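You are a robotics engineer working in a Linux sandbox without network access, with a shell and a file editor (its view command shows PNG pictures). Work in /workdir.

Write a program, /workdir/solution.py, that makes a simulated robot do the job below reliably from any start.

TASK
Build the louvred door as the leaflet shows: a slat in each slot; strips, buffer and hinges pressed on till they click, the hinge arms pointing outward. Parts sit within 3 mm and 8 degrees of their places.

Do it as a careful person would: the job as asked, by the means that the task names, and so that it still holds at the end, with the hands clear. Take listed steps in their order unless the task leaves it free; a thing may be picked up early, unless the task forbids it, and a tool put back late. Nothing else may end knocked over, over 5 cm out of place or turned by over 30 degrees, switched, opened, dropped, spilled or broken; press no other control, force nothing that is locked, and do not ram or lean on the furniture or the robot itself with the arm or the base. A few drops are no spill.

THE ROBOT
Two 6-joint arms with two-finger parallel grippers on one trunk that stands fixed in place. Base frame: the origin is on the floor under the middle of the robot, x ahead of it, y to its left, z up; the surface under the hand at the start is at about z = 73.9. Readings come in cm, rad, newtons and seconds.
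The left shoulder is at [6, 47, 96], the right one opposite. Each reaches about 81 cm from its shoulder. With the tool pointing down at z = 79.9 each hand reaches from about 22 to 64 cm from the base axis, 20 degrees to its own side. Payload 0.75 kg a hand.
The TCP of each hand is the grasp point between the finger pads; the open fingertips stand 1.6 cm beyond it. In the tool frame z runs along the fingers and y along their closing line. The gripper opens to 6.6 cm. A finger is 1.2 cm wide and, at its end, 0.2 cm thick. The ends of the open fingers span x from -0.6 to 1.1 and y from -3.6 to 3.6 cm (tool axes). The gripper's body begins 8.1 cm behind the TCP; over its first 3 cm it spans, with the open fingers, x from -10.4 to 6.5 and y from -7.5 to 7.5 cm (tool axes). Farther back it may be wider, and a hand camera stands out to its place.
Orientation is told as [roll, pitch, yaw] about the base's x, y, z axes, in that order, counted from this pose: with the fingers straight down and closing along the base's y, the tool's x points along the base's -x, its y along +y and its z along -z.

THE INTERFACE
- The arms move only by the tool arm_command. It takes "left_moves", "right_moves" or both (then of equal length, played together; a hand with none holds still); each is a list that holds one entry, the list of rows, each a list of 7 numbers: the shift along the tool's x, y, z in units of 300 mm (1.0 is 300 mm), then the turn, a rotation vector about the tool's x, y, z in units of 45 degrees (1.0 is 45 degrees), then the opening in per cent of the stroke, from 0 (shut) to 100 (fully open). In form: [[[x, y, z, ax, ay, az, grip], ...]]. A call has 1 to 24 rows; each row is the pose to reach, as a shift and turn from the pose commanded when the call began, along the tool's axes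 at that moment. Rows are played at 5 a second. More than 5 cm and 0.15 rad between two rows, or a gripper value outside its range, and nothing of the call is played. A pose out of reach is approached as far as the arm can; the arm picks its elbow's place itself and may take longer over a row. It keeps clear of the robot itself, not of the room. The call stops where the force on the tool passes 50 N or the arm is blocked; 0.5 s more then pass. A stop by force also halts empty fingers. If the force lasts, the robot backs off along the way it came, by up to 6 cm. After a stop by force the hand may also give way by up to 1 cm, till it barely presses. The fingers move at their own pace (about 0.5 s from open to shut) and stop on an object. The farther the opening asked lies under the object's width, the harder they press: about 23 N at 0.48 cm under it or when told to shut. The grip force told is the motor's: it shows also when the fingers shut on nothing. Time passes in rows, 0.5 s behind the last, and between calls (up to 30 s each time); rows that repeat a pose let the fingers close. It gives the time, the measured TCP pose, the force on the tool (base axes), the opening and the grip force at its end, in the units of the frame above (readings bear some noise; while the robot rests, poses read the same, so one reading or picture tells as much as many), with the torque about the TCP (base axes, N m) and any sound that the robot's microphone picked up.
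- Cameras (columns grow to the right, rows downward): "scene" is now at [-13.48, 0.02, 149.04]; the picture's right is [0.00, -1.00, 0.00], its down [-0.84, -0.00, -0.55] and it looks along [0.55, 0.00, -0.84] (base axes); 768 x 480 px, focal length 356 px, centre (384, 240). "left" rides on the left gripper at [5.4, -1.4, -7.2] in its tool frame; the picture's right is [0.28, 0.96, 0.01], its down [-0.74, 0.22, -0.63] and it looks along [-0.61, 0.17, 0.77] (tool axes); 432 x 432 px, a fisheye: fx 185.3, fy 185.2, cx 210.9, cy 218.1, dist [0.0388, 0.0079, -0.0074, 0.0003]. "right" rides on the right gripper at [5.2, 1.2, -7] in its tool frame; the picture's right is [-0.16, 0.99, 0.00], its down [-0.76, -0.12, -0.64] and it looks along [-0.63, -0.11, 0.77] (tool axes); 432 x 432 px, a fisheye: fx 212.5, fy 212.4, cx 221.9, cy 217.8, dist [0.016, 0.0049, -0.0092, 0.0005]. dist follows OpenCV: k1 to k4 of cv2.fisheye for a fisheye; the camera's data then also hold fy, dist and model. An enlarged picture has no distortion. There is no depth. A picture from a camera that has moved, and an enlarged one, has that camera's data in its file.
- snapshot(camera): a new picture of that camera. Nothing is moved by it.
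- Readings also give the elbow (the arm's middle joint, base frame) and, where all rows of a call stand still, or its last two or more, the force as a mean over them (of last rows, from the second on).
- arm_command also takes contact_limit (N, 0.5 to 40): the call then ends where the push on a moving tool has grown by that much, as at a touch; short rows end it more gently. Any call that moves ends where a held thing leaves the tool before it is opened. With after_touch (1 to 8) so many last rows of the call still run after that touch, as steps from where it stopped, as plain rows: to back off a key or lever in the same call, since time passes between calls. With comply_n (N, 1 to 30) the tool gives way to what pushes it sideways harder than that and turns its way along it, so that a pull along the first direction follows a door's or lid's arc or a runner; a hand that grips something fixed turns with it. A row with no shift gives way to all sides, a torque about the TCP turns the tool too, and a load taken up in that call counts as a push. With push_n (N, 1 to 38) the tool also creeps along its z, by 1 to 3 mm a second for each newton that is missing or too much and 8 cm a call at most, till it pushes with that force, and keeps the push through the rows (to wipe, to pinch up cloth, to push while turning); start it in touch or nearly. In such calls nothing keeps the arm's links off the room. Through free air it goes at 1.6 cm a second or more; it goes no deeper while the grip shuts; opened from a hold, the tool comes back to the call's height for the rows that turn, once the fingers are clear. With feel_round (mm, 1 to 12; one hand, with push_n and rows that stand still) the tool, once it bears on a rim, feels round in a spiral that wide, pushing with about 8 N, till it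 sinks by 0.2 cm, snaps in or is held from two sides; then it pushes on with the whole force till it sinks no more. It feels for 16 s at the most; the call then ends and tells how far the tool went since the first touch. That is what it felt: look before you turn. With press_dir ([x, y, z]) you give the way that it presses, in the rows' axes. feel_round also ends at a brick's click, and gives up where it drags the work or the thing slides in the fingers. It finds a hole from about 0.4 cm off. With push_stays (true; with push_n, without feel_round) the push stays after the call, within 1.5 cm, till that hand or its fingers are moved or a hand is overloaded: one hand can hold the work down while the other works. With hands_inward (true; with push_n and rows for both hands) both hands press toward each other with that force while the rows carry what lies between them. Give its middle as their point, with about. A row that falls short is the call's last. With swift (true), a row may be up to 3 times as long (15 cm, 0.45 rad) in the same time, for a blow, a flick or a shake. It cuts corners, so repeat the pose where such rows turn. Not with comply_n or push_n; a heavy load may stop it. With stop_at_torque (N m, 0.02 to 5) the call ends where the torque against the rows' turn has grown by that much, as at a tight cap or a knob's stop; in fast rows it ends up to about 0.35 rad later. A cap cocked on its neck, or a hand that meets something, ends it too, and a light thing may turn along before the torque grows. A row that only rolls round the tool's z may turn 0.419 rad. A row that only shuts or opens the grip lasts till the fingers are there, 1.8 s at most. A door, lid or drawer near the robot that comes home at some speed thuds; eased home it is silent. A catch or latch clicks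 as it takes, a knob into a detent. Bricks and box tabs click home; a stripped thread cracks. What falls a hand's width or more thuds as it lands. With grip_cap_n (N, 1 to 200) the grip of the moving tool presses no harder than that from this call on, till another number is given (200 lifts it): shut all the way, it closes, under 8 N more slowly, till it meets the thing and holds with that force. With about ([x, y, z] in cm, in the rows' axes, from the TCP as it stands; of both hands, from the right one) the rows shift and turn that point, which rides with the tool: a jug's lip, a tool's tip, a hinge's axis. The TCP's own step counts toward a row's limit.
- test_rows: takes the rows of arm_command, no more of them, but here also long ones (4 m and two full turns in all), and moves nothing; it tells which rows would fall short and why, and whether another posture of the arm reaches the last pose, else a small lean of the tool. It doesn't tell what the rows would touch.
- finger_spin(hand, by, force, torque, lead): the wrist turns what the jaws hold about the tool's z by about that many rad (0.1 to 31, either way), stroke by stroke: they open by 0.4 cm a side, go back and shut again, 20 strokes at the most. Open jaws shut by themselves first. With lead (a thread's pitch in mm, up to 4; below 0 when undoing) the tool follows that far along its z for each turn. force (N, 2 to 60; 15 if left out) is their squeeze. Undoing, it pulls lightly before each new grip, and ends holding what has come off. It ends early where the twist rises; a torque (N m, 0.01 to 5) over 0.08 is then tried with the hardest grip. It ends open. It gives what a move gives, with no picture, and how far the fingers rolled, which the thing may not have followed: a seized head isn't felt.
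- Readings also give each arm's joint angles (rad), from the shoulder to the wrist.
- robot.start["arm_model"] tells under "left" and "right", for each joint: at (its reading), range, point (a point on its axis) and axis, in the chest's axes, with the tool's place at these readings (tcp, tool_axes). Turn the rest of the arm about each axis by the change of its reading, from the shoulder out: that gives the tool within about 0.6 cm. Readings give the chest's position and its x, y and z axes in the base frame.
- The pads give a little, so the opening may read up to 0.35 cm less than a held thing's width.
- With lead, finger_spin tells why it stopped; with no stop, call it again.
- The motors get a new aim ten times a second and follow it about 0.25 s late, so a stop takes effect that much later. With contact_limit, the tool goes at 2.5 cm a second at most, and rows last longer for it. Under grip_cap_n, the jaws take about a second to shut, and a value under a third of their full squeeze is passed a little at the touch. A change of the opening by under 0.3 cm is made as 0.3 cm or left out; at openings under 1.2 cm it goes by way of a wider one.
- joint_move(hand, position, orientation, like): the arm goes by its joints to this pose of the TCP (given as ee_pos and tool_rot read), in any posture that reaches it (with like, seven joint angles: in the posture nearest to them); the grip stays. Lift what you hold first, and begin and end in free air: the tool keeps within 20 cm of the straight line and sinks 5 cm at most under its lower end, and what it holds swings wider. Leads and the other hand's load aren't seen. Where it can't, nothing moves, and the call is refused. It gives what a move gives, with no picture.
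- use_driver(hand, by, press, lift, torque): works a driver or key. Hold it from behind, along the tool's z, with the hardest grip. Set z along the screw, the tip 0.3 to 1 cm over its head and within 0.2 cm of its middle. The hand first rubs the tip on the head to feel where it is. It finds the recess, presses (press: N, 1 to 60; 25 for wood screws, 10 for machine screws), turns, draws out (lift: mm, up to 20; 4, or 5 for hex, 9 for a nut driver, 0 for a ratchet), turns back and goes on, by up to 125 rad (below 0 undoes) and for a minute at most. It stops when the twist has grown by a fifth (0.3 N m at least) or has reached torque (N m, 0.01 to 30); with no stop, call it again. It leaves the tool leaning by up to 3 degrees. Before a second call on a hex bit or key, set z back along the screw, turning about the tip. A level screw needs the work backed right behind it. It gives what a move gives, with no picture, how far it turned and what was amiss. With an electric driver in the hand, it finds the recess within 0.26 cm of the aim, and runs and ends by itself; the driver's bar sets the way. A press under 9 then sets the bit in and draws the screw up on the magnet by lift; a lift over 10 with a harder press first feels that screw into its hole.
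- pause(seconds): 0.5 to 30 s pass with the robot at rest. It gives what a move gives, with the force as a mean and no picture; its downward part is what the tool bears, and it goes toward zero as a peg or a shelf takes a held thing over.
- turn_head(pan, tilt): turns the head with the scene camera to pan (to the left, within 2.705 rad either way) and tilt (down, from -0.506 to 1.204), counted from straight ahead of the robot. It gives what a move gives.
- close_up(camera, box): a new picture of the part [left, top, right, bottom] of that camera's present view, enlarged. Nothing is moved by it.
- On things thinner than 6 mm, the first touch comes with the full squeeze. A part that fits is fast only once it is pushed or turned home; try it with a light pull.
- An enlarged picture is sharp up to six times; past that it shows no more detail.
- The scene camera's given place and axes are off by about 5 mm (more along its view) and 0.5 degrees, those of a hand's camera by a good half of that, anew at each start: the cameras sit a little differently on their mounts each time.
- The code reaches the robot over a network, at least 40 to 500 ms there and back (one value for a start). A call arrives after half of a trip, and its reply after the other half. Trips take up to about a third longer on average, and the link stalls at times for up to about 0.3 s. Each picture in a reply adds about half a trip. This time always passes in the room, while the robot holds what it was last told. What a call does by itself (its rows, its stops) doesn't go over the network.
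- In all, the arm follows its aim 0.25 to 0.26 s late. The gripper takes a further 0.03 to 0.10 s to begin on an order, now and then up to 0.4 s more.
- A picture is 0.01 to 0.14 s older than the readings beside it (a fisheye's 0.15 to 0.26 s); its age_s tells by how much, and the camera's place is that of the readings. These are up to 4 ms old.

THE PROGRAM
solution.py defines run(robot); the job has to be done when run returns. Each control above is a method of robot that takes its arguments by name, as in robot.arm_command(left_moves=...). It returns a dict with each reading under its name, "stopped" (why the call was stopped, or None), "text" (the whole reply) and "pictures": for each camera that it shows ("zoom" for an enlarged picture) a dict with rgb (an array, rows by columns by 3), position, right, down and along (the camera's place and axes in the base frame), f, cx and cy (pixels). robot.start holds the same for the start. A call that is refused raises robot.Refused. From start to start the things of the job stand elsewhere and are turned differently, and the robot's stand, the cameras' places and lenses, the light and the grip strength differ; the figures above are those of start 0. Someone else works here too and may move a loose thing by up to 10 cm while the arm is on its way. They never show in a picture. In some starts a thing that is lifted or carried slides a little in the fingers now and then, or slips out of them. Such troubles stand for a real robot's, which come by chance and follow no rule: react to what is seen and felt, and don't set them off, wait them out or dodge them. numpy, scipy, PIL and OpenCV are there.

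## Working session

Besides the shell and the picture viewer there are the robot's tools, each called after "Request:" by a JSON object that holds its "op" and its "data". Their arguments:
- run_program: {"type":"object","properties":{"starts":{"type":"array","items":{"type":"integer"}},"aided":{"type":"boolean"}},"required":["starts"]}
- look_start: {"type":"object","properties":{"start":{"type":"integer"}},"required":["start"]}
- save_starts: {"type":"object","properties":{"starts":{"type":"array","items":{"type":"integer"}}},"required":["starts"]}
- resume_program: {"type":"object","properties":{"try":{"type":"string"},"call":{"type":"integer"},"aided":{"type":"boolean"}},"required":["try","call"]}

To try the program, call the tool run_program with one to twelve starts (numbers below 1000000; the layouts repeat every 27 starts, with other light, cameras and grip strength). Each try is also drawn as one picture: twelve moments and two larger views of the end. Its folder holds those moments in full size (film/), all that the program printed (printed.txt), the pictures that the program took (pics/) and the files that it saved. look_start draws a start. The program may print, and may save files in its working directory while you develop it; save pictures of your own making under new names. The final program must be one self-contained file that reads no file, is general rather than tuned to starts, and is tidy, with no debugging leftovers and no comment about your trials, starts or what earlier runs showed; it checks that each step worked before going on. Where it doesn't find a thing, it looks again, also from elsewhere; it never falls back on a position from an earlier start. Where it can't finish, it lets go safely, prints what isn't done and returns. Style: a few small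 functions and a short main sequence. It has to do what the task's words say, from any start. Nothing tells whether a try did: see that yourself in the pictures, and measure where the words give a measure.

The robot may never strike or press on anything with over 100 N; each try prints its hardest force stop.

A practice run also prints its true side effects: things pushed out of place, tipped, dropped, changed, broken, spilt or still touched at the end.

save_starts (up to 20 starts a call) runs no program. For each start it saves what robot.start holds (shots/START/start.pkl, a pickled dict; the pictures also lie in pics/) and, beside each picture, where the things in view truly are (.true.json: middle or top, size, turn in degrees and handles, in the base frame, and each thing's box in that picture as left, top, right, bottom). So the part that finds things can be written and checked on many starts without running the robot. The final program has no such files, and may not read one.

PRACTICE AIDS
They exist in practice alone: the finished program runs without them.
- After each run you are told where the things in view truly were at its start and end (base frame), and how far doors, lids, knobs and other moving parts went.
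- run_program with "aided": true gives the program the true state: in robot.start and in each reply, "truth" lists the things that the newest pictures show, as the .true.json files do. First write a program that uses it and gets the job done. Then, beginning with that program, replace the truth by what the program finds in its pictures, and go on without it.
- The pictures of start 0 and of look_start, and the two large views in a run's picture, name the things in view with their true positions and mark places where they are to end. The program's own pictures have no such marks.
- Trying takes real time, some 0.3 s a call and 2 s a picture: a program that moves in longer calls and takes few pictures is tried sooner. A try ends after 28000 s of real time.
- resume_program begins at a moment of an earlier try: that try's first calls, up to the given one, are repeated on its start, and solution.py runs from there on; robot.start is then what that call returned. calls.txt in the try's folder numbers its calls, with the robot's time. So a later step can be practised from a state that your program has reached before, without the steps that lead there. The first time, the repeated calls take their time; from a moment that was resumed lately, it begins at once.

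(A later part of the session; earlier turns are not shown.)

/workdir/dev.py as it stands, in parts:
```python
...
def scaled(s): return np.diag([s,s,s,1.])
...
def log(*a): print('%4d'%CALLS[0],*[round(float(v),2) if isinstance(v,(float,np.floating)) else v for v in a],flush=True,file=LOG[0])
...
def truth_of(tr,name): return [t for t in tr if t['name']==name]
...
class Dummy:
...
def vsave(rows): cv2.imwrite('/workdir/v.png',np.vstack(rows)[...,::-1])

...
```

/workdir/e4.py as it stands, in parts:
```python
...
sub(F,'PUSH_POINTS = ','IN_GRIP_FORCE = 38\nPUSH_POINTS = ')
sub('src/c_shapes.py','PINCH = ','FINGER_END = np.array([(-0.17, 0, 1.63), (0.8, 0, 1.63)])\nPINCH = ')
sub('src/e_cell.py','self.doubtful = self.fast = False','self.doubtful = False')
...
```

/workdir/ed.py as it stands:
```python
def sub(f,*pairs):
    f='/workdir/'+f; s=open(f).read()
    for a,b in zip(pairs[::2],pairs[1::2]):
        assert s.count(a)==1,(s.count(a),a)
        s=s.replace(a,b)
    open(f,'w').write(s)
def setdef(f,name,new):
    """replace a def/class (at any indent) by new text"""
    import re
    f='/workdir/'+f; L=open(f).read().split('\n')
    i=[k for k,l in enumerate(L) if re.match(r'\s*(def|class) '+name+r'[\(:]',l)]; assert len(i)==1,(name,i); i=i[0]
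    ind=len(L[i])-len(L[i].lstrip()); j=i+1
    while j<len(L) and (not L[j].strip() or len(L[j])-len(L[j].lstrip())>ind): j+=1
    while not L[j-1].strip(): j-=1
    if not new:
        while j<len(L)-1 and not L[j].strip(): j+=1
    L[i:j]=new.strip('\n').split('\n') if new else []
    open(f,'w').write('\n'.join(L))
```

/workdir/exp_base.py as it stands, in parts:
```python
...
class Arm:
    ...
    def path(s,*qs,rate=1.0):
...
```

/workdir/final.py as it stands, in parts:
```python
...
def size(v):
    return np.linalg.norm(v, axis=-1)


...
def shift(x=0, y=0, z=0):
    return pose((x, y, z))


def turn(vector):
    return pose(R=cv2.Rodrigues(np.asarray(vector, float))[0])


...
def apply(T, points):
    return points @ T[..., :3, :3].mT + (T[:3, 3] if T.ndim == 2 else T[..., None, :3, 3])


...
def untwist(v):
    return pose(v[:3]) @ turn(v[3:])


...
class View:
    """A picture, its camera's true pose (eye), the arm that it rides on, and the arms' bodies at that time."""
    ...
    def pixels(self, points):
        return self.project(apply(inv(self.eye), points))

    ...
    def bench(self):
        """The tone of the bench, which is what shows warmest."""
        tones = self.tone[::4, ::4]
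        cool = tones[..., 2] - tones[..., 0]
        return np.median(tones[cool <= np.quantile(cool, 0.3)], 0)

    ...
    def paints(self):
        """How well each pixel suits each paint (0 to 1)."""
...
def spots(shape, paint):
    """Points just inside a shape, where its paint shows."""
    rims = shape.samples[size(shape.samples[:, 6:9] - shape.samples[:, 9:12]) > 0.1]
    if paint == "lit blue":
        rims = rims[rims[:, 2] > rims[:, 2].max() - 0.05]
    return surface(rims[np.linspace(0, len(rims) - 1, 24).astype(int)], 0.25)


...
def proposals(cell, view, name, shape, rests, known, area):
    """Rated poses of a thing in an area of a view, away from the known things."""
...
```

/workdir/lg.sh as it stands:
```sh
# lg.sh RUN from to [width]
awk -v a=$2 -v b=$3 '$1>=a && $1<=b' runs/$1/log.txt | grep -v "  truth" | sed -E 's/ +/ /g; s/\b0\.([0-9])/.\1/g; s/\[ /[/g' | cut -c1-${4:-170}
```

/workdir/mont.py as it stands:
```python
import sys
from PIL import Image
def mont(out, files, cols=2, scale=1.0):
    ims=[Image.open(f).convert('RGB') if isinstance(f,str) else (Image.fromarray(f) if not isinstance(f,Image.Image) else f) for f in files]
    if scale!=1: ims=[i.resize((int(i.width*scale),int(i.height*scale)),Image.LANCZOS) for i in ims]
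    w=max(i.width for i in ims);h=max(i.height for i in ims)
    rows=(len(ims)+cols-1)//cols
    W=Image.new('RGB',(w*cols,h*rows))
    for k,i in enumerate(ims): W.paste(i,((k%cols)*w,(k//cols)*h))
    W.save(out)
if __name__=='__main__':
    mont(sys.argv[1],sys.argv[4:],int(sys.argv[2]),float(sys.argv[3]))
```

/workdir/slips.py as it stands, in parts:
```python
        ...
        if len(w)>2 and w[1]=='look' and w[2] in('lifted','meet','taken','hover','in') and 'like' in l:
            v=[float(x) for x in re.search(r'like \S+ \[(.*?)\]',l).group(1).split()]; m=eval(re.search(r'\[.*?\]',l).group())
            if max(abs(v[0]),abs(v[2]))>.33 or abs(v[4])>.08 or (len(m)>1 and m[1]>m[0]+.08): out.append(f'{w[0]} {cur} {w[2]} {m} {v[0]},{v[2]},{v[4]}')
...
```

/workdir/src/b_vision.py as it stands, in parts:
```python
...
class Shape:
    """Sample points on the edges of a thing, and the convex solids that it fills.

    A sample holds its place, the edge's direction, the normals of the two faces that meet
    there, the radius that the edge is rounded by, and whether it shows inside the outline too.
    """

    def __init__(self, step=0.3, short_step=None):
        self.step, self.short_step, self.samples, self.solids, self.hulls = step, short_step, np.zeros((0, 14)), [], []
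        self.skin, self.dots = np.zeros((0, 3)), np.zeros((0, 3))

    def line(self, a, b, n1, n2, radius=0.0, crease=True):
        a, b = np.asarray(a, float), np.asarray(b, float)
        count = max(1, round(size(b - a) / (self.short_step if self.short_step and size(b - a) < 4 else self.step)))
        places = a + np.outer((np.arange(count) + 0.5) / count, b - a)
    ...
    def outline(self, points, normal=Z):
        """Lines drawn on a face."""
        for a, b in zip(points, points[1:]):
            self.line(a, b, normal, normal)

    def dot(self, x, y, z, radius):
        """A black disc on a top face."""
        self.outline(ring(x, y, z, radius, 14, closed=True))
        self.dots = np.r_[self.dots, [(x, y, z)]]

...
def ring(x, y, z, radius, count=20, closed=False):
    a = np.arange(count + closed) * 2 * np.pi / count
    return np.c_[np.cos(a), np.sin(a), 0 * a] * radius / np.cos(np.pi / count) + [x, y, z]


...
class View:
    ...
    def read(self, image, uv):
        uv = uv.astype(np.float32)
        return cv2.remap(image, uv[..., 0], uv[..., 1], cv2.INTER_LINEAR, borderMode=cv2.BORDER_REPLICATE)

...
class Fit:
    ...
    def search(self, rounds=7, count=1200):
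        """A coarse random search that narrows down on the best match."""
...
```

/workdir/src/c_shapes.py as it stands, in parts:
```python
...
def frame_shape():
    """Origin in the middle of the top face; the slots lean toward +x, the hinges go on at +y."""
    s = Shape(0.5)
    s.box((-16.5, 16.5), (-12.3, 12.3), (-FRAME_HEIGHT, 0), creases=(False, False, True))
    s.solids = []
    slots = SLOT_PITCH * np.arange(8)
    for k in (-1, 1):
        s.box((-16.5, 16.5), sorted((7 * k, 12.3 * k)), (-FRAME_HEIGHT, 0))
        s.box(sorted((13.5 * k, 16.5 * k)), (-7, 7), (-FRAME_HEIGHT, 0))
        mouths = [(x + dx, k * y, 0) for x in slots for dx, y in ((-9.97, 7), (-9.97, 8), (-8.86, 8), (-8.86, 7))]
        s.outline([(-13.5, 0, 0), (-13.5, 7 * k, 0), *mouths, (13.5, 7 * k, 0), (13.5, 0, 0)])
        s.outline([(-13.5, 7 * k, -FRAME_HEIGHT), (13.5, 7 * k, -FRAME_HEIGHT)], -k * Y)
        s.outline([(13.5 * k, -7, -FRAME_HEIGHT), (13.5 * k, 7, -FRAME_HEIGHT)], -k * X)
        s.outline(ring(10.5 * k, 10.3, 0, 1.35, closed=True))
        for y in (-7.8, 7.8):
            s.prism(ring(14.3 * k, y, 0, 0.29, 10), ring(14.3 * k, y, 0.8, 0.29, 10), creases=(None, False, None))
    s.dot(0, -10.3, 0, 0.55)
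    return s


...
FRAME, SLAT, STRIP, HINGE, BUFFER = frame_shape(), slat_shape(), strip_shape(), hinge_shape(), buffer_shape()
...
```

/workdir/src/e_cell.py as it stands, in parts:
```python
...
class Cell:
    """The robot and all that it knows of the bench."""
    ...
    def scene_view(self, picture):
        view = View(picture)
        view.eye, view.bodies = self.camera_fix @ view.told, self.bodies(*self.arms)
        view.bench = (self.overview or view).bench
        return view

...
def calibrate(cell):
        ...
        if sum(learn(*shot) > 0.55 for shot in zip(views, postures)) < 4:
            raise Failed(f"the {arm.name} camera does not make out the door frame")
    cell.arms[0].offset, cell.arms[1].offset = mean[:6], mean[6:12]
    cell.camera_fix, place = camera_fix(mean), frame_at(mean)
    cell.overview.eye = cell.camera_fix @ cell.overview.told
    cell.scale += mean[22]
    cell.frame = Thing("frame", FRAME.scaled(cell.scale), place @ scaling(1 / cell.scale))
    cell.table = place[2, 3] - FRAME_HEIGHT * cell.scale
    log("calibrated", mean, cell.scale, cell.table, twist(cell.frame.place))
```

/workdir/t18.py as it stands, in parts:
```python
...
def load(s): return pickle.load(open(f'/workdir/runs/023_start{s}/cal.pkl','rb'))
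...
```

Request:
{"op": "run_program", "data": {"starts": [32,40,42,43,46], "aided": true}}

```text
start 32: the program ran to its end; ended at 2379 s after 1359 calls; force stops 0; side effects: none; picture: runs/032_start32/film.png
truly, at the start (base frame, cm): door frame middle [41.3, 8.8, 76.3], turned -175.0 degrees; louvre slat middle [45.5, 56.3, 76.5], turned 105.0 degrees; louvre slat middle [46.3, 53.5, 76.5], turned 105.0 degrees; louvre slat middle [47.0, 50.8, 76.5], turned 105.0 degrees; louvre slat middle [47.7, 48.1, 76.5], turned 105.0 degrees; louvre slat middle [48.5, 45.4, 76.5], turned 105.0 degrees; louvre slat middle [49.2, 42.6, 76.5], turned 105.0 degrees; louvre slat middle [49.9, 39.9, 76.5], turned 105.0 degrees; louvre slat middle [50.7, 37.2, 76.5], turned 105.0 degrees; cover strip middle [53.9, -9.9, 75.0], turned -174.0 degrees; cover strip middle [49.8, -14.9, 75.0], turned 4.0 degrees; door hinge middle [49.2, -23.0, 76.7], turned -86.0 degrees; door hinge middle [51.0, -31.9, 76.2], turned 137.0 degrees; door buffer middle [66.8, -22.8, 75.0], turned 30.0 degrees; slat rack middle [48.1, 46.7, 75.2], turned -75.0 degrees; hinge holder middle [44.9, -23.4, 75.0], turned -86.0 degrees
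truly, at the end (base frame, cm): door frame middle [44.8, 8.8, 76.3], turned -176.0 degrees; louvre slat middle [54.6, 9.5, 75.9], turned -176.0 degrees; louvre slat middle [51.8, 9.4, 75.9], turned -176.0 degrees; louvre slat middle [49.0, 9.2, 75.9], turned -176.0 degrees; louvre slat middle [46.1, 8.9, 75.9], turned -176.0 degrees; louvre slat middle [43.3, 8.7, 75.9], turned -176.0 degrees; louvre slat middle [40.5, 8.4, 75.9], turned -176.0 degrees; louvre slat middle [37.7, 8.2, 75.9], turned -176.0 degrees; louvre slat middle [34.9, 8.1, 75.9], turned 4.0 degrees; cover strip middle [44.2, 16.1, 78.2], turned -176.0 degrees; cover strip middle [45.3, 1.5, 78.2], turned 4.0 degrees; door hinge middle [55.4, -1.7, 78.3], turned -176.0 degrees; door hinge middle [35.7, -3.1, 78.3], turned -175.0 degrees; door buffer middle [44.1, 18.5, 77.8], turned -170.0 degrees; cupboard top middle [32.4, 76.2, 77.5], turned -171.0 degrees; slat rack middle [48.1, 46.8, 75.2], turned -75.0 degrees
120 DROP slat
625 DROP slat
741 DROP strip
988 DROP hinge
1309 DROP buffer
The door is built.
real 2063 cpu 295

start 40: the program ran to its end; ended at 88 s after 68 calls; force stops 1, the hardest at 50 N; side effects: none; picture: runs/032_start40/film.png
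truly, at the start (base frame, cm): door frame middle [38.7, -9.8, 76.4], turned -87.0 degrees; louvre slat middle [31.3, 36.5, 76.6], turned 101.0 degrees; louvre slat middle [31.8, 33.5, 76.6], turned 101.0 degrees; louvre slat middle [32.4, 30.4, 76.6], turned 101.0 degrees; louvre slat middle [33.0, 27.4, 76.6], turned 101.0 degrees; louvre slat middle [33.6, 24.3, 76.6], turned 101.0 degrees; louvre slat middle [34.2, 21.3, 76.6], turned 101.0 degrees; louvre slat middle [34.8, 18.2, 76.6], turned 101.0 degrees; louvre slat middle [35.4, 15.2, 76.6], turned 101.0 degrees; cover strip middle [39.7, -32.3, 74.9], turned 10.0 degrees; cover strip middle [42.1, -40.1, 74.9], turned 8.0 degrees; door hinge middle [49.0, -55.9, 76.2], turned 4.0 degrees; door hinge middle [67.9, -34.6, 76.2], turned -106.0 degrees; door buffer middle [70.5, -27.2, 74.9], turned -73.0 degrees; slat rack middle [33.3, 25.8, 75.1], turned -79.0 degrees; hinge holder middle [41.7, -47.6, 75.0], turned -86.0 degrees
truly, at the end (base frame, cm): door frame middle [38.7, -9.8, 76.4], turned -87.0 degrees; louvre slat middle [31.3, 36.5, 76.6], turned 101.0 degrees; louvre slat middle [31.8, 33.5, 76.6], turned 101.0 degrees; louvre slat middle [32.4, 30.4, 76.6], turned 101.0 degrees; louvre slat middle [33.0, 27.4, 76.6], turned 101.0 degrees; louvre slat middle [33.6, 24.3, 76.6], turned 101.0 degrees; louvre slat middle [34.2, 21.3, 76.6], turned 101.0 degrees; louvre slat middle [34.8, 18.2, 76.6], turned 101.0 degrees; louvre slat middle [35.4, 15.2, 76.6], turned 101.0 degrees; cover strip middle [39.6, -32.4, 74.9], turned 10.0 degrees; cover strip middle [42.1, -42.2, 74.9], turned -1.0 degrees; door hinge middle [49.0, -55.9, 76.2], turned 4.0 degrees; door hinge middle [70.0,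 -41.0, 75.6], turned -80.0 degrees; door buffer middle [63.7, -59.0, 74.8], turned -132.0 degrees; corner post middle [26.6, 69.0, 81.8], turned -79.0 degrees; corner post middle [32.6, 70.1, 81.8], turned -79.0 degrees
12 F door frame has been moved
36 F right arm stopped: stopped in row 5 (rig
45 F door frame is not to be seen
68 F door frame has been moved
Stopped: the door frame has been moved.
Not done: 8 x slat, 2 x strip, 2 x hinge, 1 x buffer
real 77 cpu 9

start 42: the program ran to its end; ended at 1512 s after 960 calls; force stops 9, the hardest at 50 N; side effects: none; picture: runs/032_start42/film.png
truly, at the start (base frame, cm): door frame middle [43.6, 1.0, 75.2], turned -172.0 degrees; louvre slat middle [48.1, 45.5, 75.4], turned 0.0 degrees; louvre slat middle [48.1, 42.6, 75.4], turned 0.0 degrees; louvre slat middle [48.1, 39.7, 75.4], turned 0.0 degrees; louvre slat middle [48.1, 36.8, 75.4], turned 0.0 degrees; louvre slat middle [48.1, 33.9, 75.4], turned 0.0 degrees; louvre slat middle [48.1, 31.0, 75.4], turned 0.0 degrees; louvre slat middle [48.1, 28.1, 75.4], turned 0.0 degrees; louvre slat middle [48.2, 25.2, 75.4], turned 0.0 degrees; cover strip middle [43.2, -19.3, 73.8], turned 5.0 degrees; cover strip middle [48.7, -26.2, 73.8], turned 3.0 degrees; door hinge middle [26.7, -35.7, 74.3], turned 49.0 degrees; door hinge middle [41.1, -44.1, 75.0], turned 121.0 degrees; door buffer middle [60.4, -35.0, 73.8], turned -119.0 degrees; slat rack middle [48.1, 35.3, 74.0], turned -90.0 degrees; leaflet middle [75.7, 6.0, 87.4], turned -96.0 degrees
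truly, at the end (base frame, cm): door frame middle [37.2, -8.4, 75.2], turned 179.0 degrees; louvre slat middle [47.3, -8.6, 74.8], turned 179.0 degrees; louvre slat middle [44.4, -8.6, 74.8], turned 179.0 degrees; louvre slat middle [41.5, -8.5, 74.8], turned 179.0 degrees; louvre slat middle [38.6, -8.4, 74.8], turned 179.0 degrees; louvre slat middle [35.7, -8.5, 74.8], turned 179.0 degrees; louvre slat middle [32.8, -8.4, 74.8], turned 179.0 degrees; louvre slat middle [29.9, -8.4, 74.8], turned 179.0 degrees; louvre slat middle [27.1, -8.3, 74.8], turned 179.0 degrees; cover strip middle [38.2, 1.8, 77.1], turned 4.0 degrees; cover strip middle [37.3, -0.9, 77.1], turned -1.0 degrees; door hinge middle [26.7, -35.7, 74.3], turned 49.0 degrees; door hinge middle [41.1, -44.1, 75.0], turned 121.0 degrees; door buffer middle [60.4, -35.0, 73.8], turned -119.0 degrees; plinth clip middle [41.2, -71.5, 75.2], turned -96.0 degrees
254 DROP slat
469 DROP slat
636 DROP strip
701 F strip is not where it should be
732 F strip is not where it should be
855 F and can get at the strip
878 F door frame is not to be seen
885 F door frame is not to be seen
917 F right arm stopped: stopped in row 2 (rig
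921 F right arm stopped: stopped in row 4 (rig
925 F right arm stopped: stopped in row 4 (rig
928 F right arm stopped: stopped in row 3 (rig
931 F right arm stopped: stopped in row 4 (rig
952 F strip is not where it should be
Stopped: the strip is not where it should be.
Not done: 1 x strip, 2 x hinge, 1 x buffer
real 1465 cpu 296

start 43: the program ran to its end; ended at 2068 s after 1457 calls; force stops 0; side effects: none; picture: runs/032_start43/film.png
truly, at the start (base frame, cm): door frame middle [41.1, 10.6, 75.8], turned -84.0 degrees; louvre slat middle [32.6, 53.8, 76.0], turned 96.0 degrees; louvre slat middle [34.2, 51.3, 76.0], turned 96.0 degrees; louvre slat middle [35.7, 48.7, 76.0], turned 96.0 degrees; louvre slat middle [37.2, 46.2, 76.0], turned 96.0 degrees; louvre slat middle [38.7, 43.6, 76.0], turned 96.0 degrees; louvre slat middle [40.2, 41.1, 76.0], turned 96.0 degrees; louvre slat middle [41.7, 38.5, 76.0], turned 96.0 degrees; louvre slat middle [43.3, 36.0, 76.0], turned 96.0 degrees; cover strip middle [47.1, -9.4, 74.5], turned 7.0 degrees; cover strip middle [47.3, -16.7, 74.5], turned 3.0 degrees; door hinge middle [69.5, -27.9, 75.7], turned 129.0 degrees; door hinge middle [35.9, -33.9, 75.0], turned 112.0 degrees; door buffer middle [52.3, -34.7, 74.4], turned 62.0 degrees; slat rack middle [37.9, 44.9, 74.6], turned -59.0 degrees; hinge holder middle [44.1, -25.9, 74.5], turned 101.0 degrees
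truly, at the end (base frame, cm): door frame middle [44.1, 17.1, 75.8], turned -67.0 degrees; louvre slat middle [32.6, 55.1, 76.0], turned 127.0 degrees; louvre slat middle [34.0, 52.5, 76.0], turned 127.0 degrees; louvre slat middle [34.7, -2.7, 74.0], turned 53.0 degrees; louvre slat middle [50.8, -40.7, 74.0], turned 99.0 degrees; louvre slat middle [41.5, -47.3, 74.0], turned -77.0 degrees; louvre slat middle [45.5, 13.6, 76.7], turned 120.0 degrees; louvre slat middle [47.0, 10.2, 75.5], turned 113.0 degrees; louvre slat middle [48.2, 7.5, 75.5], turned 113.0 degrees; cover strip middle [47.1, -9.4, 74.5], turned 7.0 degrees; cover strip middle [47.3, -16.7, 74.5], turned 3.0 degrees; door hinge middle [69.5, -27.9, 75.7], turned 129.0 degrees; door hinge middle [35.9, -33.9, 75.0], turned 112.0 degrees; door buffer middle [52.3, -34.7, 74.4], turned 62.0 degrees; slat rack middle [37.8, 46.1, 74.6], turned -60.0 degrees; cupboard top middle [36.7, 75.6, 76.9], turned -174.0 degrees
276 DROP slat
471 F slat does not go in
653 F slat does not go in
678 F slat is not where it should be
859 F slat does not go in
1042 F slat does not go in
1067 F slat is not where it should be
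1245 F slat does not go in
1447 F slat does not go in
Stopped: the slat does not go in.
Not done: 6 x slat, 2 x strip, 2 x hinge, 1 x buffer
real 2038 cpu 247

start 46: the program ran to its end; ended at 2181 s after 1317 calls; force stops 0; side effects: none; picture: runs/032_start46/film.png
truly, at the start (base frame, cm): door frame middle [43.0, -6.7, 75.9], turned 161.0 degrees; louvre slat middle [42.8, 35.7, 76.1], turned 82.0 degrees; louvre slat middle [41.7, 33.0, 76.1], turned 82.0 degrees; louvre slat middle [40.5, 30.3, 76.1], turned 82.0 degrees; louvre slat middle [39.3, 27.6, 76.1], turned 82.0 degrees; louvre slat middle [38.1, 24.9, 76.1], turned 82.0 degrees; louvre slat middle [37.0, 22.2, 76.1], turned 82.0 degrees; louvre slat middle [35.8, 19.5, 76.1], turned 82.0 degrees; louvre slat middle [34.6, 16.9, 76.1], turned 82.0 degrees; cover strip middle [40.4, -56.1, 74.6], turned -21.0 degrees; cover strip middle [50.9, -39.0, 74.6], turned 177.0 degrees; door hinge middle [37.6, -45.9, 76.4], turned -100.0 degrees; door hinge middle [29.8, -27.5, 75.8], turned -174.0 degrees; door buffer middle [54.0, -30.2, 74.6], turned -106.0 degrees; slat rack middle [38.7, 26.3, 74.8], turned -114.0 degrees; hinge holder middle [33.1, -45.1, 74.6], turned -100.0 degrees
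truly, at the end (base frame, cm): door frame middle [42.9, -6.9, 75.9], turned 161.0 degrees; louvre slat middle [52.6, -10.2, 75.6], turned 161.0 degrees; louvre slat middle [49.8, -9.2, 75.6], turned 161.0 degrees; louvre slat middle [47.1, -8.3, 75.6], turned 161.0 degrees; louvre slat middle [44.3, -7.4, 75.6], turned -19.0 degrees; louvre slat middle [41.5, -6.3, 75.6], turned 161.0 degrees; louvre slat middle [38.7, -5.4, 75.6], turned 161.0 degrees; louvre slat middle [35.9, -4.5, 75.6], turned 161.0 degrees; louvre slat middle [33.2, -3.5, 75.6], turned 161.0 degrees; cover strip middle [40.4, -14.1, 77.9], turned -19.0 degrees; cover strip middle [45.4, 0.3, 77.9], turned 161.0 degrees; door hinge middle [29.4, -14.6, 78.1], turned 161.0 degrees; door hinge middle [48.8, -21.4, 78.1], turned 162.0 degrees; door buffer middle [46.2, 2.6, 77.5], turned -158.0 degrees; hinge holder middle [33.1, -45.1, 74.6], turned -100.0 degrees; corner post middle [40.9, 74.7, 81.8], turned -97.0 degrees
152 DROP slat
319 DROP slat
618 F strip is not where it should be
726 DROP strip
820 DROP hinge
878 F hinge is not where it should be
1165 DROP buffer
The door is built.
real 1906 cpu 300
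```

```bash
cd /workdir; sh lg.sh 028_start41 862 875; echo; sh lg.sh 032_start40 0 70 200; ls runs/032_start40 runs/032_start40/pics | head -60 | tr '\n' ' '
```

```text
 864 look in [.71] 48/68 38/52 0/0 w70 | 131/168 112/155 92/105 w72 like .51 [-0. 0. 0. 0. -.01 0. ] [.04 0. -0. -0. 0. -0. ]
 864 misfit .3 .09 [-.055 .025 .293 -.005 -.014 .001]
 864 press 7.6 6.17 False [0. 0. 0.]
 865 press 15.96 12.87 False [-.02 .059 -.227]
 866 press 22.8 22.71 False [-.02 .059 -.227]
 867 press 27.74 27.81 False [-.021 .07 -.363]
 868 TEXT ['heard: snap'] ['heard']
 868 press 31.54 31.85 True [.002 .098 -.478]
 869 TEXT ['heard: pop'] ['heard']

 10 frame [.27, .28, .3, .31, .31, .32, .34, .36, .38, .41, .41, .42] .95
 11 learn None .39 637
 12 learn None .4 638
 12 FAILED the door frame has been moved
 20 frame [.29, .33, .35, .43] .95
 21 learn None .41 637
 36 TEXT ['stopped in row 5 (right hand): the force on the tool passed its limit at 50 N (the readings are from after the stop); the commanded pose is now the measured one'] []
 36 FAILED the right arm stopped: stopped in row 5 (right hand): the force on the tool passed its limit at 50 N (the readings are from after the stop); the commanded pose is now the measured one
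 45 frame [.24, .28, .33, .35] .95
 45 FAILED the door frame is not to be seen
 53 frame [.3, .33, .35, .41] .95
 54 learn None .45 699
 68 learn None .26 625
 68 FAILED the door frame has been moved
runs/032_start40: calls.txt film film.png log.txt pics printed.txt solution.py  runs/032_start40/pics: 000_left.json 000_left.png 000_right.json 000_right.png 000_scene.json 000_scene.png 005_scene.json 005_scene.png 006_zoom.json 006_zoom.png 007_zoom.json 007_zoom.png 008_zoom.json 008_zoom.png 009_zoom.json 009_zoom.png 010_zoom.json 010_zoom.png 011_zoom.json 011_zoom.png 012_zoom.json 012_zoom.png 013_zoom.json 013_zoom.png 016_scene.json 016_scene.png 017_zoom.json 017_zoom.png 018_zoom.json 018_zoom.png 019_zoom.json 019_zoom.png 020_zoom.json 020_zoom.png 021_zoom.json 021_zoom.png 022_zoom.json 022_zoom.png 023_zoom.json 023_zoom.png 028_left.json 028_left.png 033_left.json 033_left.png 041_right.json 041_right.png 046_scene.json 046_scene.png 047_zoom.json 047_zoom.png 
```

```bash
cd /workdir && python -c "
import cv2,numpy as np
t=[cv2.imread('runs/032_start40/pics/%03d_zoom.png'%i) for i in range(6,12)]
im=np.vstack([np.hstack(t[:3]),np.hstack(t[3:])]); cv2.imwrite('v.png',cv2.resize(im,None,fx=.55,fy=.55,interpolation=cv2.INTER_AREA))"; sed -n 140,330p src/b_vision.py
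```

```text
        angles = np.linspace(0, 1.4, 200)
        a = np.arctan(r) if self.dist is None else np.interp(r, angles * np.polyval(np.r_[self.dist[::-1], 1], angles ** 2), angles)
        return np.concatenate([xy / r * np.sin(a), np.cos(a)], -1) @ self.eye[:3, :3].T

    def ground(self, uv, height):
        """Where the pixels' rays come down to a height."""
        rays = self.rays(uv)
        return self.eye[:3, 3] + rays * ((height - self.eye[2, 3]) / rays[..., 2].clip(None, -0.05))[..., None]

    def pixels(self, points):
        return self.project(apply(inv(self.eye), points))

    def at(self, image, uv):
        ij = np.round(uv).astype(int).clip(0, self.size - 1)
        return image[ij[..., 1], ij[..., 0]]

    def covered(self, scene, spare=3):
        """Which pixels a scene of (shape, pose) covers, with some to spare."""
        mask = np.zeros(self.size[::-1], np.uint8)
        for P in (apply(inv(self.eye) @ T, hull) for shape, T in scene for hull in shape.hulls):
            P = P[unit(P)[:, 2] > 0.2]
            if len(P):
                cv2.fillConvexPoly(mask, cv2.convexHull(self.project(P).round().astype(np.int32)), 1)
        return cv2.dilate(mask, np.ones((3, 3)), iterations=spare) > 0

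    def bench(self):
        """The tone of the bench, which is what shows warmest."""
        tones = self.tone[::4, ::4]
        cool = tones[..., 2] - tones[..., 0]
        return np.median(tones[cool <= np.quantile(cool, 0.3)], 0)

    def paints(self):
        """How well each pixel suits each paint (0 to 1)."""
        def ramp(v, lo, hi):
            return ((v - lo) / (hi - lo)).clip(0, 1)

        cool = self.tone[..., 2] - self.tone[..., 0]
        pale, light = size(hue(self.tone - self.bench)) / size(hue(self.bench)), self.tone[..., 2] - self.bench[2]
        blue = ramp(cool, 0.15, 0.3)
        shade = cv2.dilate(self.tone[..., 2] * (blue > 0.5), np.ones((21, 21))) - self.tone[..., 2]
        warm = size(hue(self.tone)) / size(hue(self.bench)) * (cool < 0)
        return {"blue": blue, "lit blue": blue * ramp(shade, 0.35, 0.15), "white": ramp(pale, 0.3, 0.5) * ramp(light, 0.15, 0.35) * (1 - blue),
                "grey": ramp(pale, 0.55, 0.8) * (1 - blue), "steel": ramp(pale, -0.2, 0.3) * (1 - blue),
                "wood": ramp(warm, 0.3, 0.5)}

    def segments(self):
        """Straight edges, as pairs of pixels."""
        channels = (110 * (self.tone.mean(2) - 3.6), 128 + 120 * (self.tone[..., 2] - self.tone[..., 0]))
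        found = [cv2.createLineSegmentDetector(quant=1.0).detect(c.clip(0, 255).astype(np.uint8))[0] for c in channels]
        return np.concatenate([np.zeros((0, 2, 2))] + [f.reshape(-1, 2, 2) for f in found if f is not None])

    def shows(self, uv, margin=6):
        inside = np.all((uv > margin) & (uv < self.size - 1 - margin), axis=-1)
        if self.dist is None:
            return inside
        return inside & (np.linalg.norm(uv - self.centre, axis=-1) < self.size[0] / 2 - margin)

    def read(self, image, uv):
        uv = uv.astype(np.float32)
        return cv2.remap(image, uv[..., 0], uv[..., 1], cv2.INTER_LINEAR, borderMode=cv2.BORDER_REPLICATE)

    def edge_distance(self, uv, normals):
        """Pixels from each place to the nearest edge that runs about the same way."""
        if self._distances is None:
            gx, gy = (cv2.Sobel(self.tone, cv2.CV_32F, *d) * 125 for d in ((1, 0), (0, 1)))
            edges = cv2.Canny(gx.astype(np.int16), gy.astype(np.int16), 14, 28, L2gradient=True) > 0
            way = np.arctan2(2 * (gx * gy).sum(2), (gx * gx - gy * gy).sum(2))
            self._distances = np.array([cv2.distanceTransform(
                (~(edges & (np.cos(way - k * np.pi / 4) > 0.72))).astype(np.uint8), cv2.DIST_L2, 3) for k in range(8)])
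        way = np.round(np.arctan2(normals[..., 1], normals[..., 0]) * 8 / np.pi).astype(int) % 8
        ij = np.round(uv).astype(int).clip(0, self.size - 1)
        return self._distances[way, ij[..., 1], ij[..., 0]].clip(0, 100)

    def edge_offset(self, uv, normals, reach):
        """Pixels along each normal to the likeliest edge, and how clear that edge is (0 to 1)."""
        steps = np.arange(-np.ceil(reach) - 2, np.ceil(reach) + 3)
        lines = uv[:, None] + steps[:, None] * normals[:, None]
        along = normals[:, None, ::-1] * [1, -1]
        tones = sum(self.read(self.tone, lines + k * along) for k in (-1.5, 0, 1.5)) / 3
        g = np.sqrt(np.mean((tones[:, 2:] - tones[:, :-2]) ** 2, 2)) / 2
        a, b, c = g[:, :-2], g[:, 1:-1], g[:, 2:]
        offsets = steps[2:-2] + (c - a) / (2 * (2 * b - a - c).clip(1e-6))
        clear = ((b > a) & (b >= c)) * ((b - 0.006) / (b + 0.015)).clip(0)
        best = np.arange(len(uv)), np.argmax(clear * np.exp(-(steps[2:-2] / reach) ** 2), 1)
        return offsets[best].clip(-99, 99), clear[best]

    def edges(self, shape, T, scene=()):
        """The edges seen of a shape at T in the camera frame: places, directions, and which are outline."""
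        P, along, n1, n2, radius, crease = np.split(shape.samples, [3, 6, 9, 12, 13], 1)
        eye = unit(inv(T)[:3, 3] - P)
        f1, f2 = np.sum(n1 * eye, 1), np.sum(n2 * eye, 1)
        rim = f1 * f2 < 0
        along = np.where(np.sum(np.cross(eye, along) * (n1 + n2), 1, keepdims=True) < 0, -along, along)
        P = P + radius * unit(np.where(rim[:, None], np.cross(eye, along), n1 + n2))
        seen = rim | ((np.minimum(f1, f2) > 0) & (np.maximum(f1, f2) > 0.15) & (crease[:, 0] > 0))
        seen &= self.shows(self.project(apply(T, P))) & (np.abs(np.sum(along * eye, 1)) < 0.96)
        seen[seen] = ~hidden(apply(T, P[seen]), scene or [(shape, T)])
        return P[seen], along[seen], rim[seen]

    def place(self, T, P, along):
        """Pixels and pixel normals of edge samples."""
        uv = self.project(apply(T, P))
        return uv, unit(self.project(apply(T, P + 0.01 * along)) - uv)[:, ::-1] * [1, -1]


class Fit:
    """Fits numbers x to pictures; they are expected at zero, within sigma or with that covariance.

    scenes(x) gives for each view a list of (shape, pose in the camera frame).
    """

    def __init__(self, views, scenes, sigma):
        self.views, self.scenes = views, scenes
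        self.root = np.diag(sigma) if np.ndim(sigma) == 1 else np.linalg.cholesky(sigma)
        self.z = np.zeros(len(sigma))

    @property
    def x(self):
        return self.root @ self.z

    def linearise(self):
        """For each shape seen: its samples' labels, the view, pixels, normals, and how the pixels move per sigma."""
        nudged = [self.scenes(self.x + 1e-3 * step) for step in self.root.T]
        for i, (view, scene) in enumerate(zip(self.views, self.scenes(self.x))):
            for j, (shape, T) in enumerate(scene):
                P, along, _ = view.edges(shape, T, scene) if len(shape.samples) else ([], [], [])
                if len(P):
                    uv, normals = view.place(T, P, along)
                    moved = view.project(np.array([apply(other[i][j][1], P) for other in nudged]))
                    yield np.outer(np.ones(len(P)), [i, j, 0]) + np.outer(along[:, 1] ** 2 > 0.9, Z), view, uv, normals, (moved - uv) * 1e3

    def search(self, rounds=7, count=1200):
        """A coarse random search that narrows down on the best match."""
        terms = [(view, uv[::k], normals[::k], slope[:, ::k])
                 for _, view, uv, normals, slope in self.linearise() for k in [len(uv) // 120 + 1]]
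        if not terms:
            return self
        slopes = np.concatenate([term[3] for term in terms], 1).reshape(len(self.z), -1)
        ways, gains, _ = np.linalg.svd(slopes, full_matrices=False)
        ways = ways[:, gains > min(8, gains[0] / 2)]
        tries = 1.2 * RANDOM.standard_normal((count, ways.shape[1])) @ ways.T
        for tolerance in np.geomspace(5, 1.5, rounds):
            score = -0.5 * np.sum((tries + self.z) ** 2, 1)
            for view, uv, normals, slope in terms:
                d = view.edge_distance(uv + np.tensordot(tries, slope, 1), normals)
                score += np.sum(1 / (1 + (d / tolerance) ** 2), 1)
            elite = tries[np.argsort(-score)[:count // 20]]
            a, b, c = elite[RANDOM.integers(len(elite), size=(3, count))]
            tries = np.r_[elite, a + (b - c) * RANDOM.uniform(0.1, 0.6, (count, 1))]
        self.z = self.z + elite[0]
        return self

    def refine(self, reaches=(5, 3, 2, 1.5)):
        """Least squares on the nearest edges; then hits tells how well each sample is borne out."""
        for reach in reaches:
            terms = [(labels, np.einsum("knd,nd->nk", slope, normals), *view.edge_offset(uv, normals, reach))
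                     for labels, view, uv, normals, slope in self.linearise()]
            step = np.zeros(len(self.z))
            for tolerance in reach * np.array([1, 0.7, 0.5, 0.35, 0.35]):
                H, g = np.eye(len(step)), -self.z
                for _, J, offset, clear in terms:
                    w = clear / (1 + ((offset - J @ step) / tolerance) ** 2) / (0.5 + tolerance) ** 2
                    H, g = H + (J.T * w) @ J, g + (J.T * w) @ offset
                step = np.linalg.solve(H, g)
            self.z = self.z + step
        self.spread = self.root @ inv(H) @ self.root.T
        self.labels = np.concatenate([np.zeros((0, 3))] + [term[0] for term in terms])
        self.hits = np.concatenate([[]] + [(clear > 0.15) * np.exp(-((offset - J @ step) / 1.2) ** 2)
                                           for _, J, offset, clear in terms])
        self.score = self.hits.sum() - self.z @ self.z
        return self

    def match(self, index):
        """The share of a shape's visible edges that the pictures bear out."""
        hits = self.hits[self.labels[:, 1] == index]
        return hits.sum() / (len(hits) + 3)

    def worst_match(self, index):
        """The same for the view, or the direction (lengthwise or not), that bears it out least."""
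        views, shapes, lengthwise = self.labels.T
        groups = [views == i for i in range(len(self.views))] + [lengthwise == i for i in (0, 1)]
        return min((hits.sum() + 7) / (len(hits) + 10) for hits in (self.hits[group & (shapes == index)] for group in groups))
```

View /workdir/v.png

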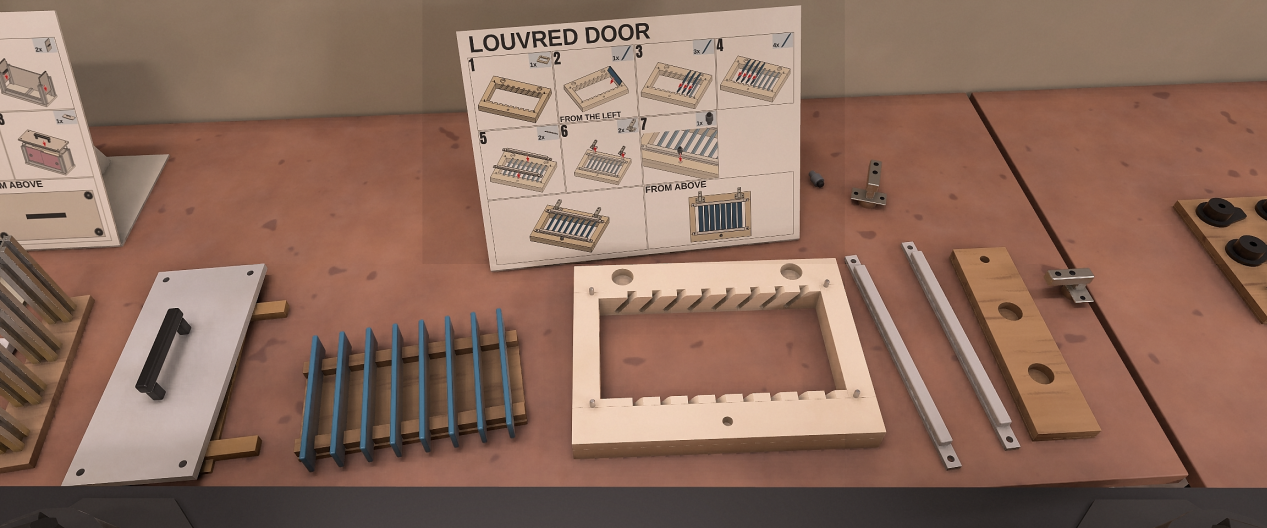

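```bash
cd /workdir && cat > t44.py <<'E'
from dev import *
rows=[]
for d in sorted(glob.glob('shots/*'),key=lambda d:int(d.split('/')[1])):
    s=int(d.split('/')[1]); st=pickle.load(open(d+'/start.pkl','rb')); v=View(st['pictures']['scene'])
    tr=json.load(open(glob.glob(d+'/pics/*scene.true.json')[0]))['things']
    t=truth_of(tr,'door frame')[0]; k=(t['size'][0]+t['size'][1])/57.6
    F=shift(*t['centre'][:2],t['foot_top_z'][0]+3.4*k)@turn(Z*t['yaw']*DEG)
    P=apply(F,k*np.array([(x,y,0) for x in np.linspace(-15,15,13) for y in (-10,10)]+[(x,y,0) for x in (-15,15) for y in np.linspace(-6,6,5)]))
    T=v.at(v.tone,v.pixels(P)); T=T[np.argsort(-T.mean(1))[:14]]; f=np.median(T,0)
    trunk=np.median(v.at(v.tone,v.pixels(np.array([(x,y,84) for x in (8,12,15) for y in (-15,-5,5,15)]))),0)
    b=v.bench; rows.append((s,size(hue(b)),size(hue(f-b)),size(hue(f-b))/size(hue(b)),f[2]-b[2],b[2]-b[0],f[2]-f[0],trunk[2]-trunk[0],*(np.exp(b)-40),*(np.exp(f)-40),*(np.exp(trunk)-40)))
R=np.array(rows); print(len(R))
for r in R[np.argsort(R[:,3])][list(range(12))+[-3,-2,-1]]: print('%d'%r[0],r[1:8].round(2),r[8:].round().astype(int))
print(np.quantile(R[:,1:8],[0,.1,.5,.9,1],0).round(2))
E
python t44.py
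```

```text
60
67 [ 0.25  0.13  0.54  0.59 -0.35 -0.16 -0.08] [135 111  83 220 207 182  76  73  67]
12 [ 0.29  0.16  0.55  0.58 -0.41 -0.2  -0.12] [152 114  87 237 227 186  88  83  73]
40 [ 0.28  0.16  0.58  0.57 -0.39 -0.16 -0.08] [165 121 100 250 224 206  84  76  75]
69 [ 0.35  0.21  0.61  0.69 -0.49 -0.18 -0.14] [139 111  70 225 214 181  87  81  70]
15 [ 0.26  0.16  0.64  0.7  -0.35 -0.14 -0.  ] [133  93  82 244 226 207  80  76  80]
39 [ 0.28  0.19  0.68  0.49 -0.4  -0.13 -0.06] [147 113  85 192 178 164  72  67  66]
13 [ 0.19  0.13  0.68  0.73 -0.27 -0.09  0.02] [116 100  79 231 237 207  75  80  77]
35 [ 0.41  0.28  0.68  0.59 -0.58 -0.18 -0.16] [181 129  84 230 215 184 106  97  84]
1 [ 0.3   0.22  0.72  0.77 -0.42 -0.12  0.02] [140 115  78 247 243 215  78  79  80]
71 [ 0.23  0.17  0.73  0.44 -0.3  -0.07 -0.02] [157 149 106 203 211 187  83  87  80]
54 [ 0.28  0.21  0.73  0.42 -0.4  -0.11 -0.06] [194 156 117 226 216 199 106 102  97]
44 [ 0.32  0.24  0.73  0.73 -0.44 -0.11 -0.06] [112  96  58 188 189 165  81  80  74]
65 [ 0.23  0.21  0.95  0.66 -0.32 -0.02  0.04] [158 133 104 243 241 239  91  94  96]
32 [ 0.35  0.35  1.    0.79 -0.5   0.    0.06] [181 132  94 255 255 255  87  83  94]
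28 [ 0.33  0.39  1.19  0.6  -0.46  0.09  0.13] [195 152 107 207 211 229  94  98 112]
[[ 0.19  0.13  0.54  0.42 -0.73 -0.2  -0.17]
 [ 0.23  0.17  0.68  0.55 -0.58 -0.14 -0.1 ]
 [ 0.32  0.27  0.83  0.71 -0.44 -0.07 -0.03]
 [ 0.42  0.36  0.93  0.83 -0.32 -0.03  0.04]
 [ 0.53  0.48  1.19  1.   -0.27  0.09  0.13]]
```

```bash
cd /workdir && cat >> dev.py <<'E'

def pic(run,name):
    p=json.load(open(f'/workdir/runs/{run}/pics/{name}.json')); p['rgb']=cv2.imread(f'/workdir/runs/{run}/pics/{name}.png')[...,::-1].copy(); return p
def first_pano(run):
    """a cell as it is at the first panorama of a run, and that panorama"""
    cell=Cell(Dummy(pickle.load(open('/workdir/shots/0/start.pkl','rb'))))
    for a in cell.arms: a.read=a.ik(shift(24,54*a.side,110)@TOOL_DOWN)
    names=[os.path.basename(f)[:-4] for f in sorted(glob.glob(f'/workdir/runs/{run}/pics/0[01][0-9]_*.png'))]
    sc=[n for n in names if n.endswith('scene') and n[:3]!='000'][0]; t=[pic(run,n) for n in names if n.endswith('zoom')][:6]
    cell.overview=cell.scene_view(pic(run,sc))
    return cell,cell.scene_view({**t[0],'rgb':np.vstack([np.hstack([p['rgb'] for p in t[i:i+3]]) for i in (0,3)])})
E
cat > t45.py <<'E'
from dev import *
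cell,v=first_pano('032_start40'); print(np.exp(v.bench)-40)
F=shift(38.7,-9.8,77.7)@turn(Z*-87*DEG); P=apply(F,spots(FRAME,'white')); uv=v.pixels(P); T=v.at(v.tone,uv)
print(np.c_[np.exp(T)-40,size(hue(T-v.bench))/size(hue(v.bench)),T[:,2]-v.bench[2],v.at(v.paints['white'],uv)].round(2))
im=(v.paints['white']*255).astype(np.uint8); vsave([cv2.resize(np.dstack([im]*3),None,fx=.4,fy=.4,interpolation=cv2.INTER_AREA)])
E
python t45.py; ls -d runs/*/ | wc -l; ls runs/028_start41/pics | head -20 | tr '\n' ' '
```

```text
[161.012 114.054  93.334]
[[238.71 208.16 185.25   0.5    0.52   0.98]
 [236.48 206.31 182.4    0.49   0.51   0.93]
 [124.    89.91  67.64   0.11  -0.21   0.  ]
 [237.6  207.67 185.41   0.51   0.53   1.  ]
 [239.33 209.62 187.49   0.51   0.53   1.  ]
 [134.54 100.54  78.34   0.12  -0.12   0.  ]
 [231.01 199.98 176.03   0.46   0.48   0.82]
 [225.74 193.09 167.43   0.42   0.44   0.59]
 [236.23 207.21 183.71   0.5    0.52   1.  ]
 [231.59 200.6  176.16   0.46   0.48   0.81]
 [228.31 195.16 170.58   0.43   0.46   0.64]
 [235.04 204.05 181.38   0.48   0.51   0.92]
 [222.19 189.54 165.19   0.42   0.43   0.6 ]
 [236.93 205.3  183.65   0.49   0.52   0.95]
 [220.89 187.41 163.66   0.41   0.42   0.56]
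 [233.9  201.93 179.06   0.47   0.5    0.84]
 [238.1  207.62 184.63   0.49   0.52   0.97]
 [237.   205.54 183.39   0.49   0.52   0.94]
 [135.62  88.86  71.22   0.12  -0.18   0.  ]
 [114.04  76.75  64.03   0.07  -0.25   0.  ]
 [238.13 208.3  185.19   0.5    0.52   1.  ]
 [237.43 208.08 184.77   0.5    0.52   1.  ]
 [232.96 201.27 176.83   0.46   0.49   0.78]
 [233.73 201.31 176.46   0.45   0.48   0.73]]
102
000_left.json 000_left.png 000_right.json 000_right.png 000_scene.json 000_scene.png 005_scene.json 005_scene.png 006_zoom.json 006_zoom.png 007_zoom.json 007_zoom.png 008_zoom.json 008_zoom.png 009_zoom.json 009_zoom.png 010_zoom.json 010_zoom.png 011_zoom.json 011_zoom.png 
```

View /workdir/v.png

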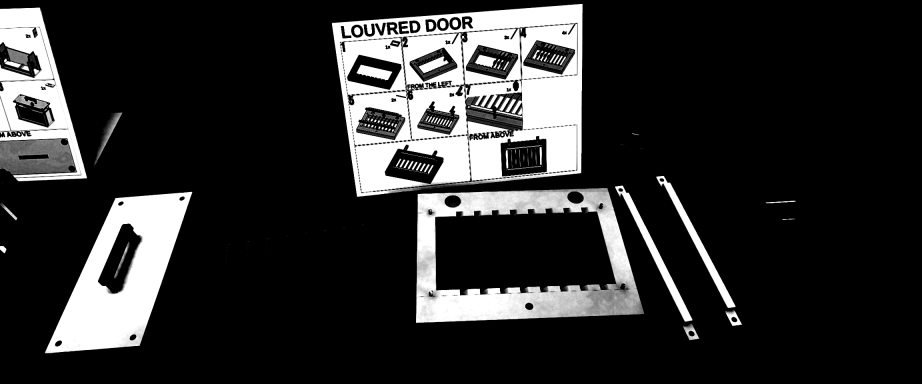

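```bash
cd /workdir && cat > t46.py <<'E'
from dev import *
import dev,re
runs=[os.path.basename(d) for d in sorted(glob.glob('runs/02[78]_*')+glob.glob('runs/03[12]_*'))]
if len(sys.argv)>1: runs=[r for r in runs if re.search(sys.argv[1],r)]
for run in runs:
    cell,v=first_pano(run); l=[l for l in open(f'runs/{run}/log.txt').read().replace('\n ','  ').split('\n') if 'calibrated' in l]
    try: w=[float(x) for x in re.findall(r'\[(.*?)\]',l[0].split('calibrated')[1])[1].split()]; T=untwist(np.array(w))
    except Exception: T=shift(38.7,-9.8,77.7)@turn(Z*-87*DEG)
    out=[]
    for k in (0.92,0.96,1,1.04,1.08,1.12):
        P,S=proposals(cell,v,'frame',FRAME.scaled(k),LOOKS['frame'].rests,[cell.trunk],WORK_AREA)
        d=size(P[:,:2,3]-T[:2,3]); c=P[:,:3,0]@T[:3,0]
        out.append([S[m].max(initial=0) for m in ((d<2.5)&(c>.99),(d<2.5)&(c<-.99),d>12)])
    print(run,(100*np.array(out).max(0)).round(),(100*np.array(out)[:,0]).round(),flush=True)
E
python t46.py '032|031'; python - <<'E'
from ed import *
sub('src/c_shapes.py','''    s.dot(0, -10.3, 0, 0.55)
''','''    s.outline(ring(0, -10.3, 0, 0.55, 14, closed=True))
    s.dots = np.array([(x, y, 0) for x in (-10, -3.3, 3.3, 10) for y in (-3.5, 3.5)])
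''')
sub('src/b_vision.py','''and whether it shows inside the outline too.
''','''and whether it shows inside the outline too.
    Its dots are places that show darker than its paint.
''')
E
python t46.py '032|031'
```

```text
031_start27 [49. 26. 36.] [22. 21. 49. 34.  0.  0.]
031_start30 [43. 24. 37.] [43. 41. 24. 15. 13.  0.]
031_start31 [44. 19. 32.] [26. 44. 28. 11. 15. 11.]
031_start32 [51. 20. 40.] [51. 20.  0.  0.  0.  0.]
031_start34 [37. 19. 29.] [21. 37. 13. 16. 10.  0.]
031_start38 [60. 35. 38.] [19. 21. 60. 13. 13. 20.]
032_start32 [50. 23. 36.] [50. 24.  0.  0.  0.  0.]
032_start40 [31. 26. 36.] [23. 17. 29. 31.  0.  0.]
032_start42 [57. 21. 38.] [34. 57. 15. 14. 12.  0.]
032_start43 [37. 22. 36.] [28. 37. 30.  0.  0.  0.]
032_start46 [41. 19. 35.] [22. 41. 22. 14. 15. 11.]
031_start27 [49. 42. 27.] [31. 37. 49. 34. 16. 13.]
031_start30 [50. 47. 28.] [50. 42. 28. 14. 13.  0.]
031_start31 [44. 39. 33.] [41. 44. 28. 19. 15.  0.]
031_start32 [51. 40. 29.] [51. 26. 20.  0.  0.  0.]
031_start34 [42. 38. 21.] [42. 34. 22. 16.  0.  0.]
031_start38 [60. 41. 27.] [37. 43. 60. 21. 19. 17.]
032_start32 [50. 46. 28.] [50. 29. 21.  0.  0.  0.]
032_start40 [32. 28. 28.] [25. 32. 31. 29. 15. 13.]
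032_start42 [57. 42. 24.] [34. 57. 21. 13. 13.  0.]
032_start43 [44. 35. 26.] [28. 44. 29. 17. 12.  0.]
032_start46 [41. 38. 27.] [40. 41. 30. 16. 15. 13.]
```

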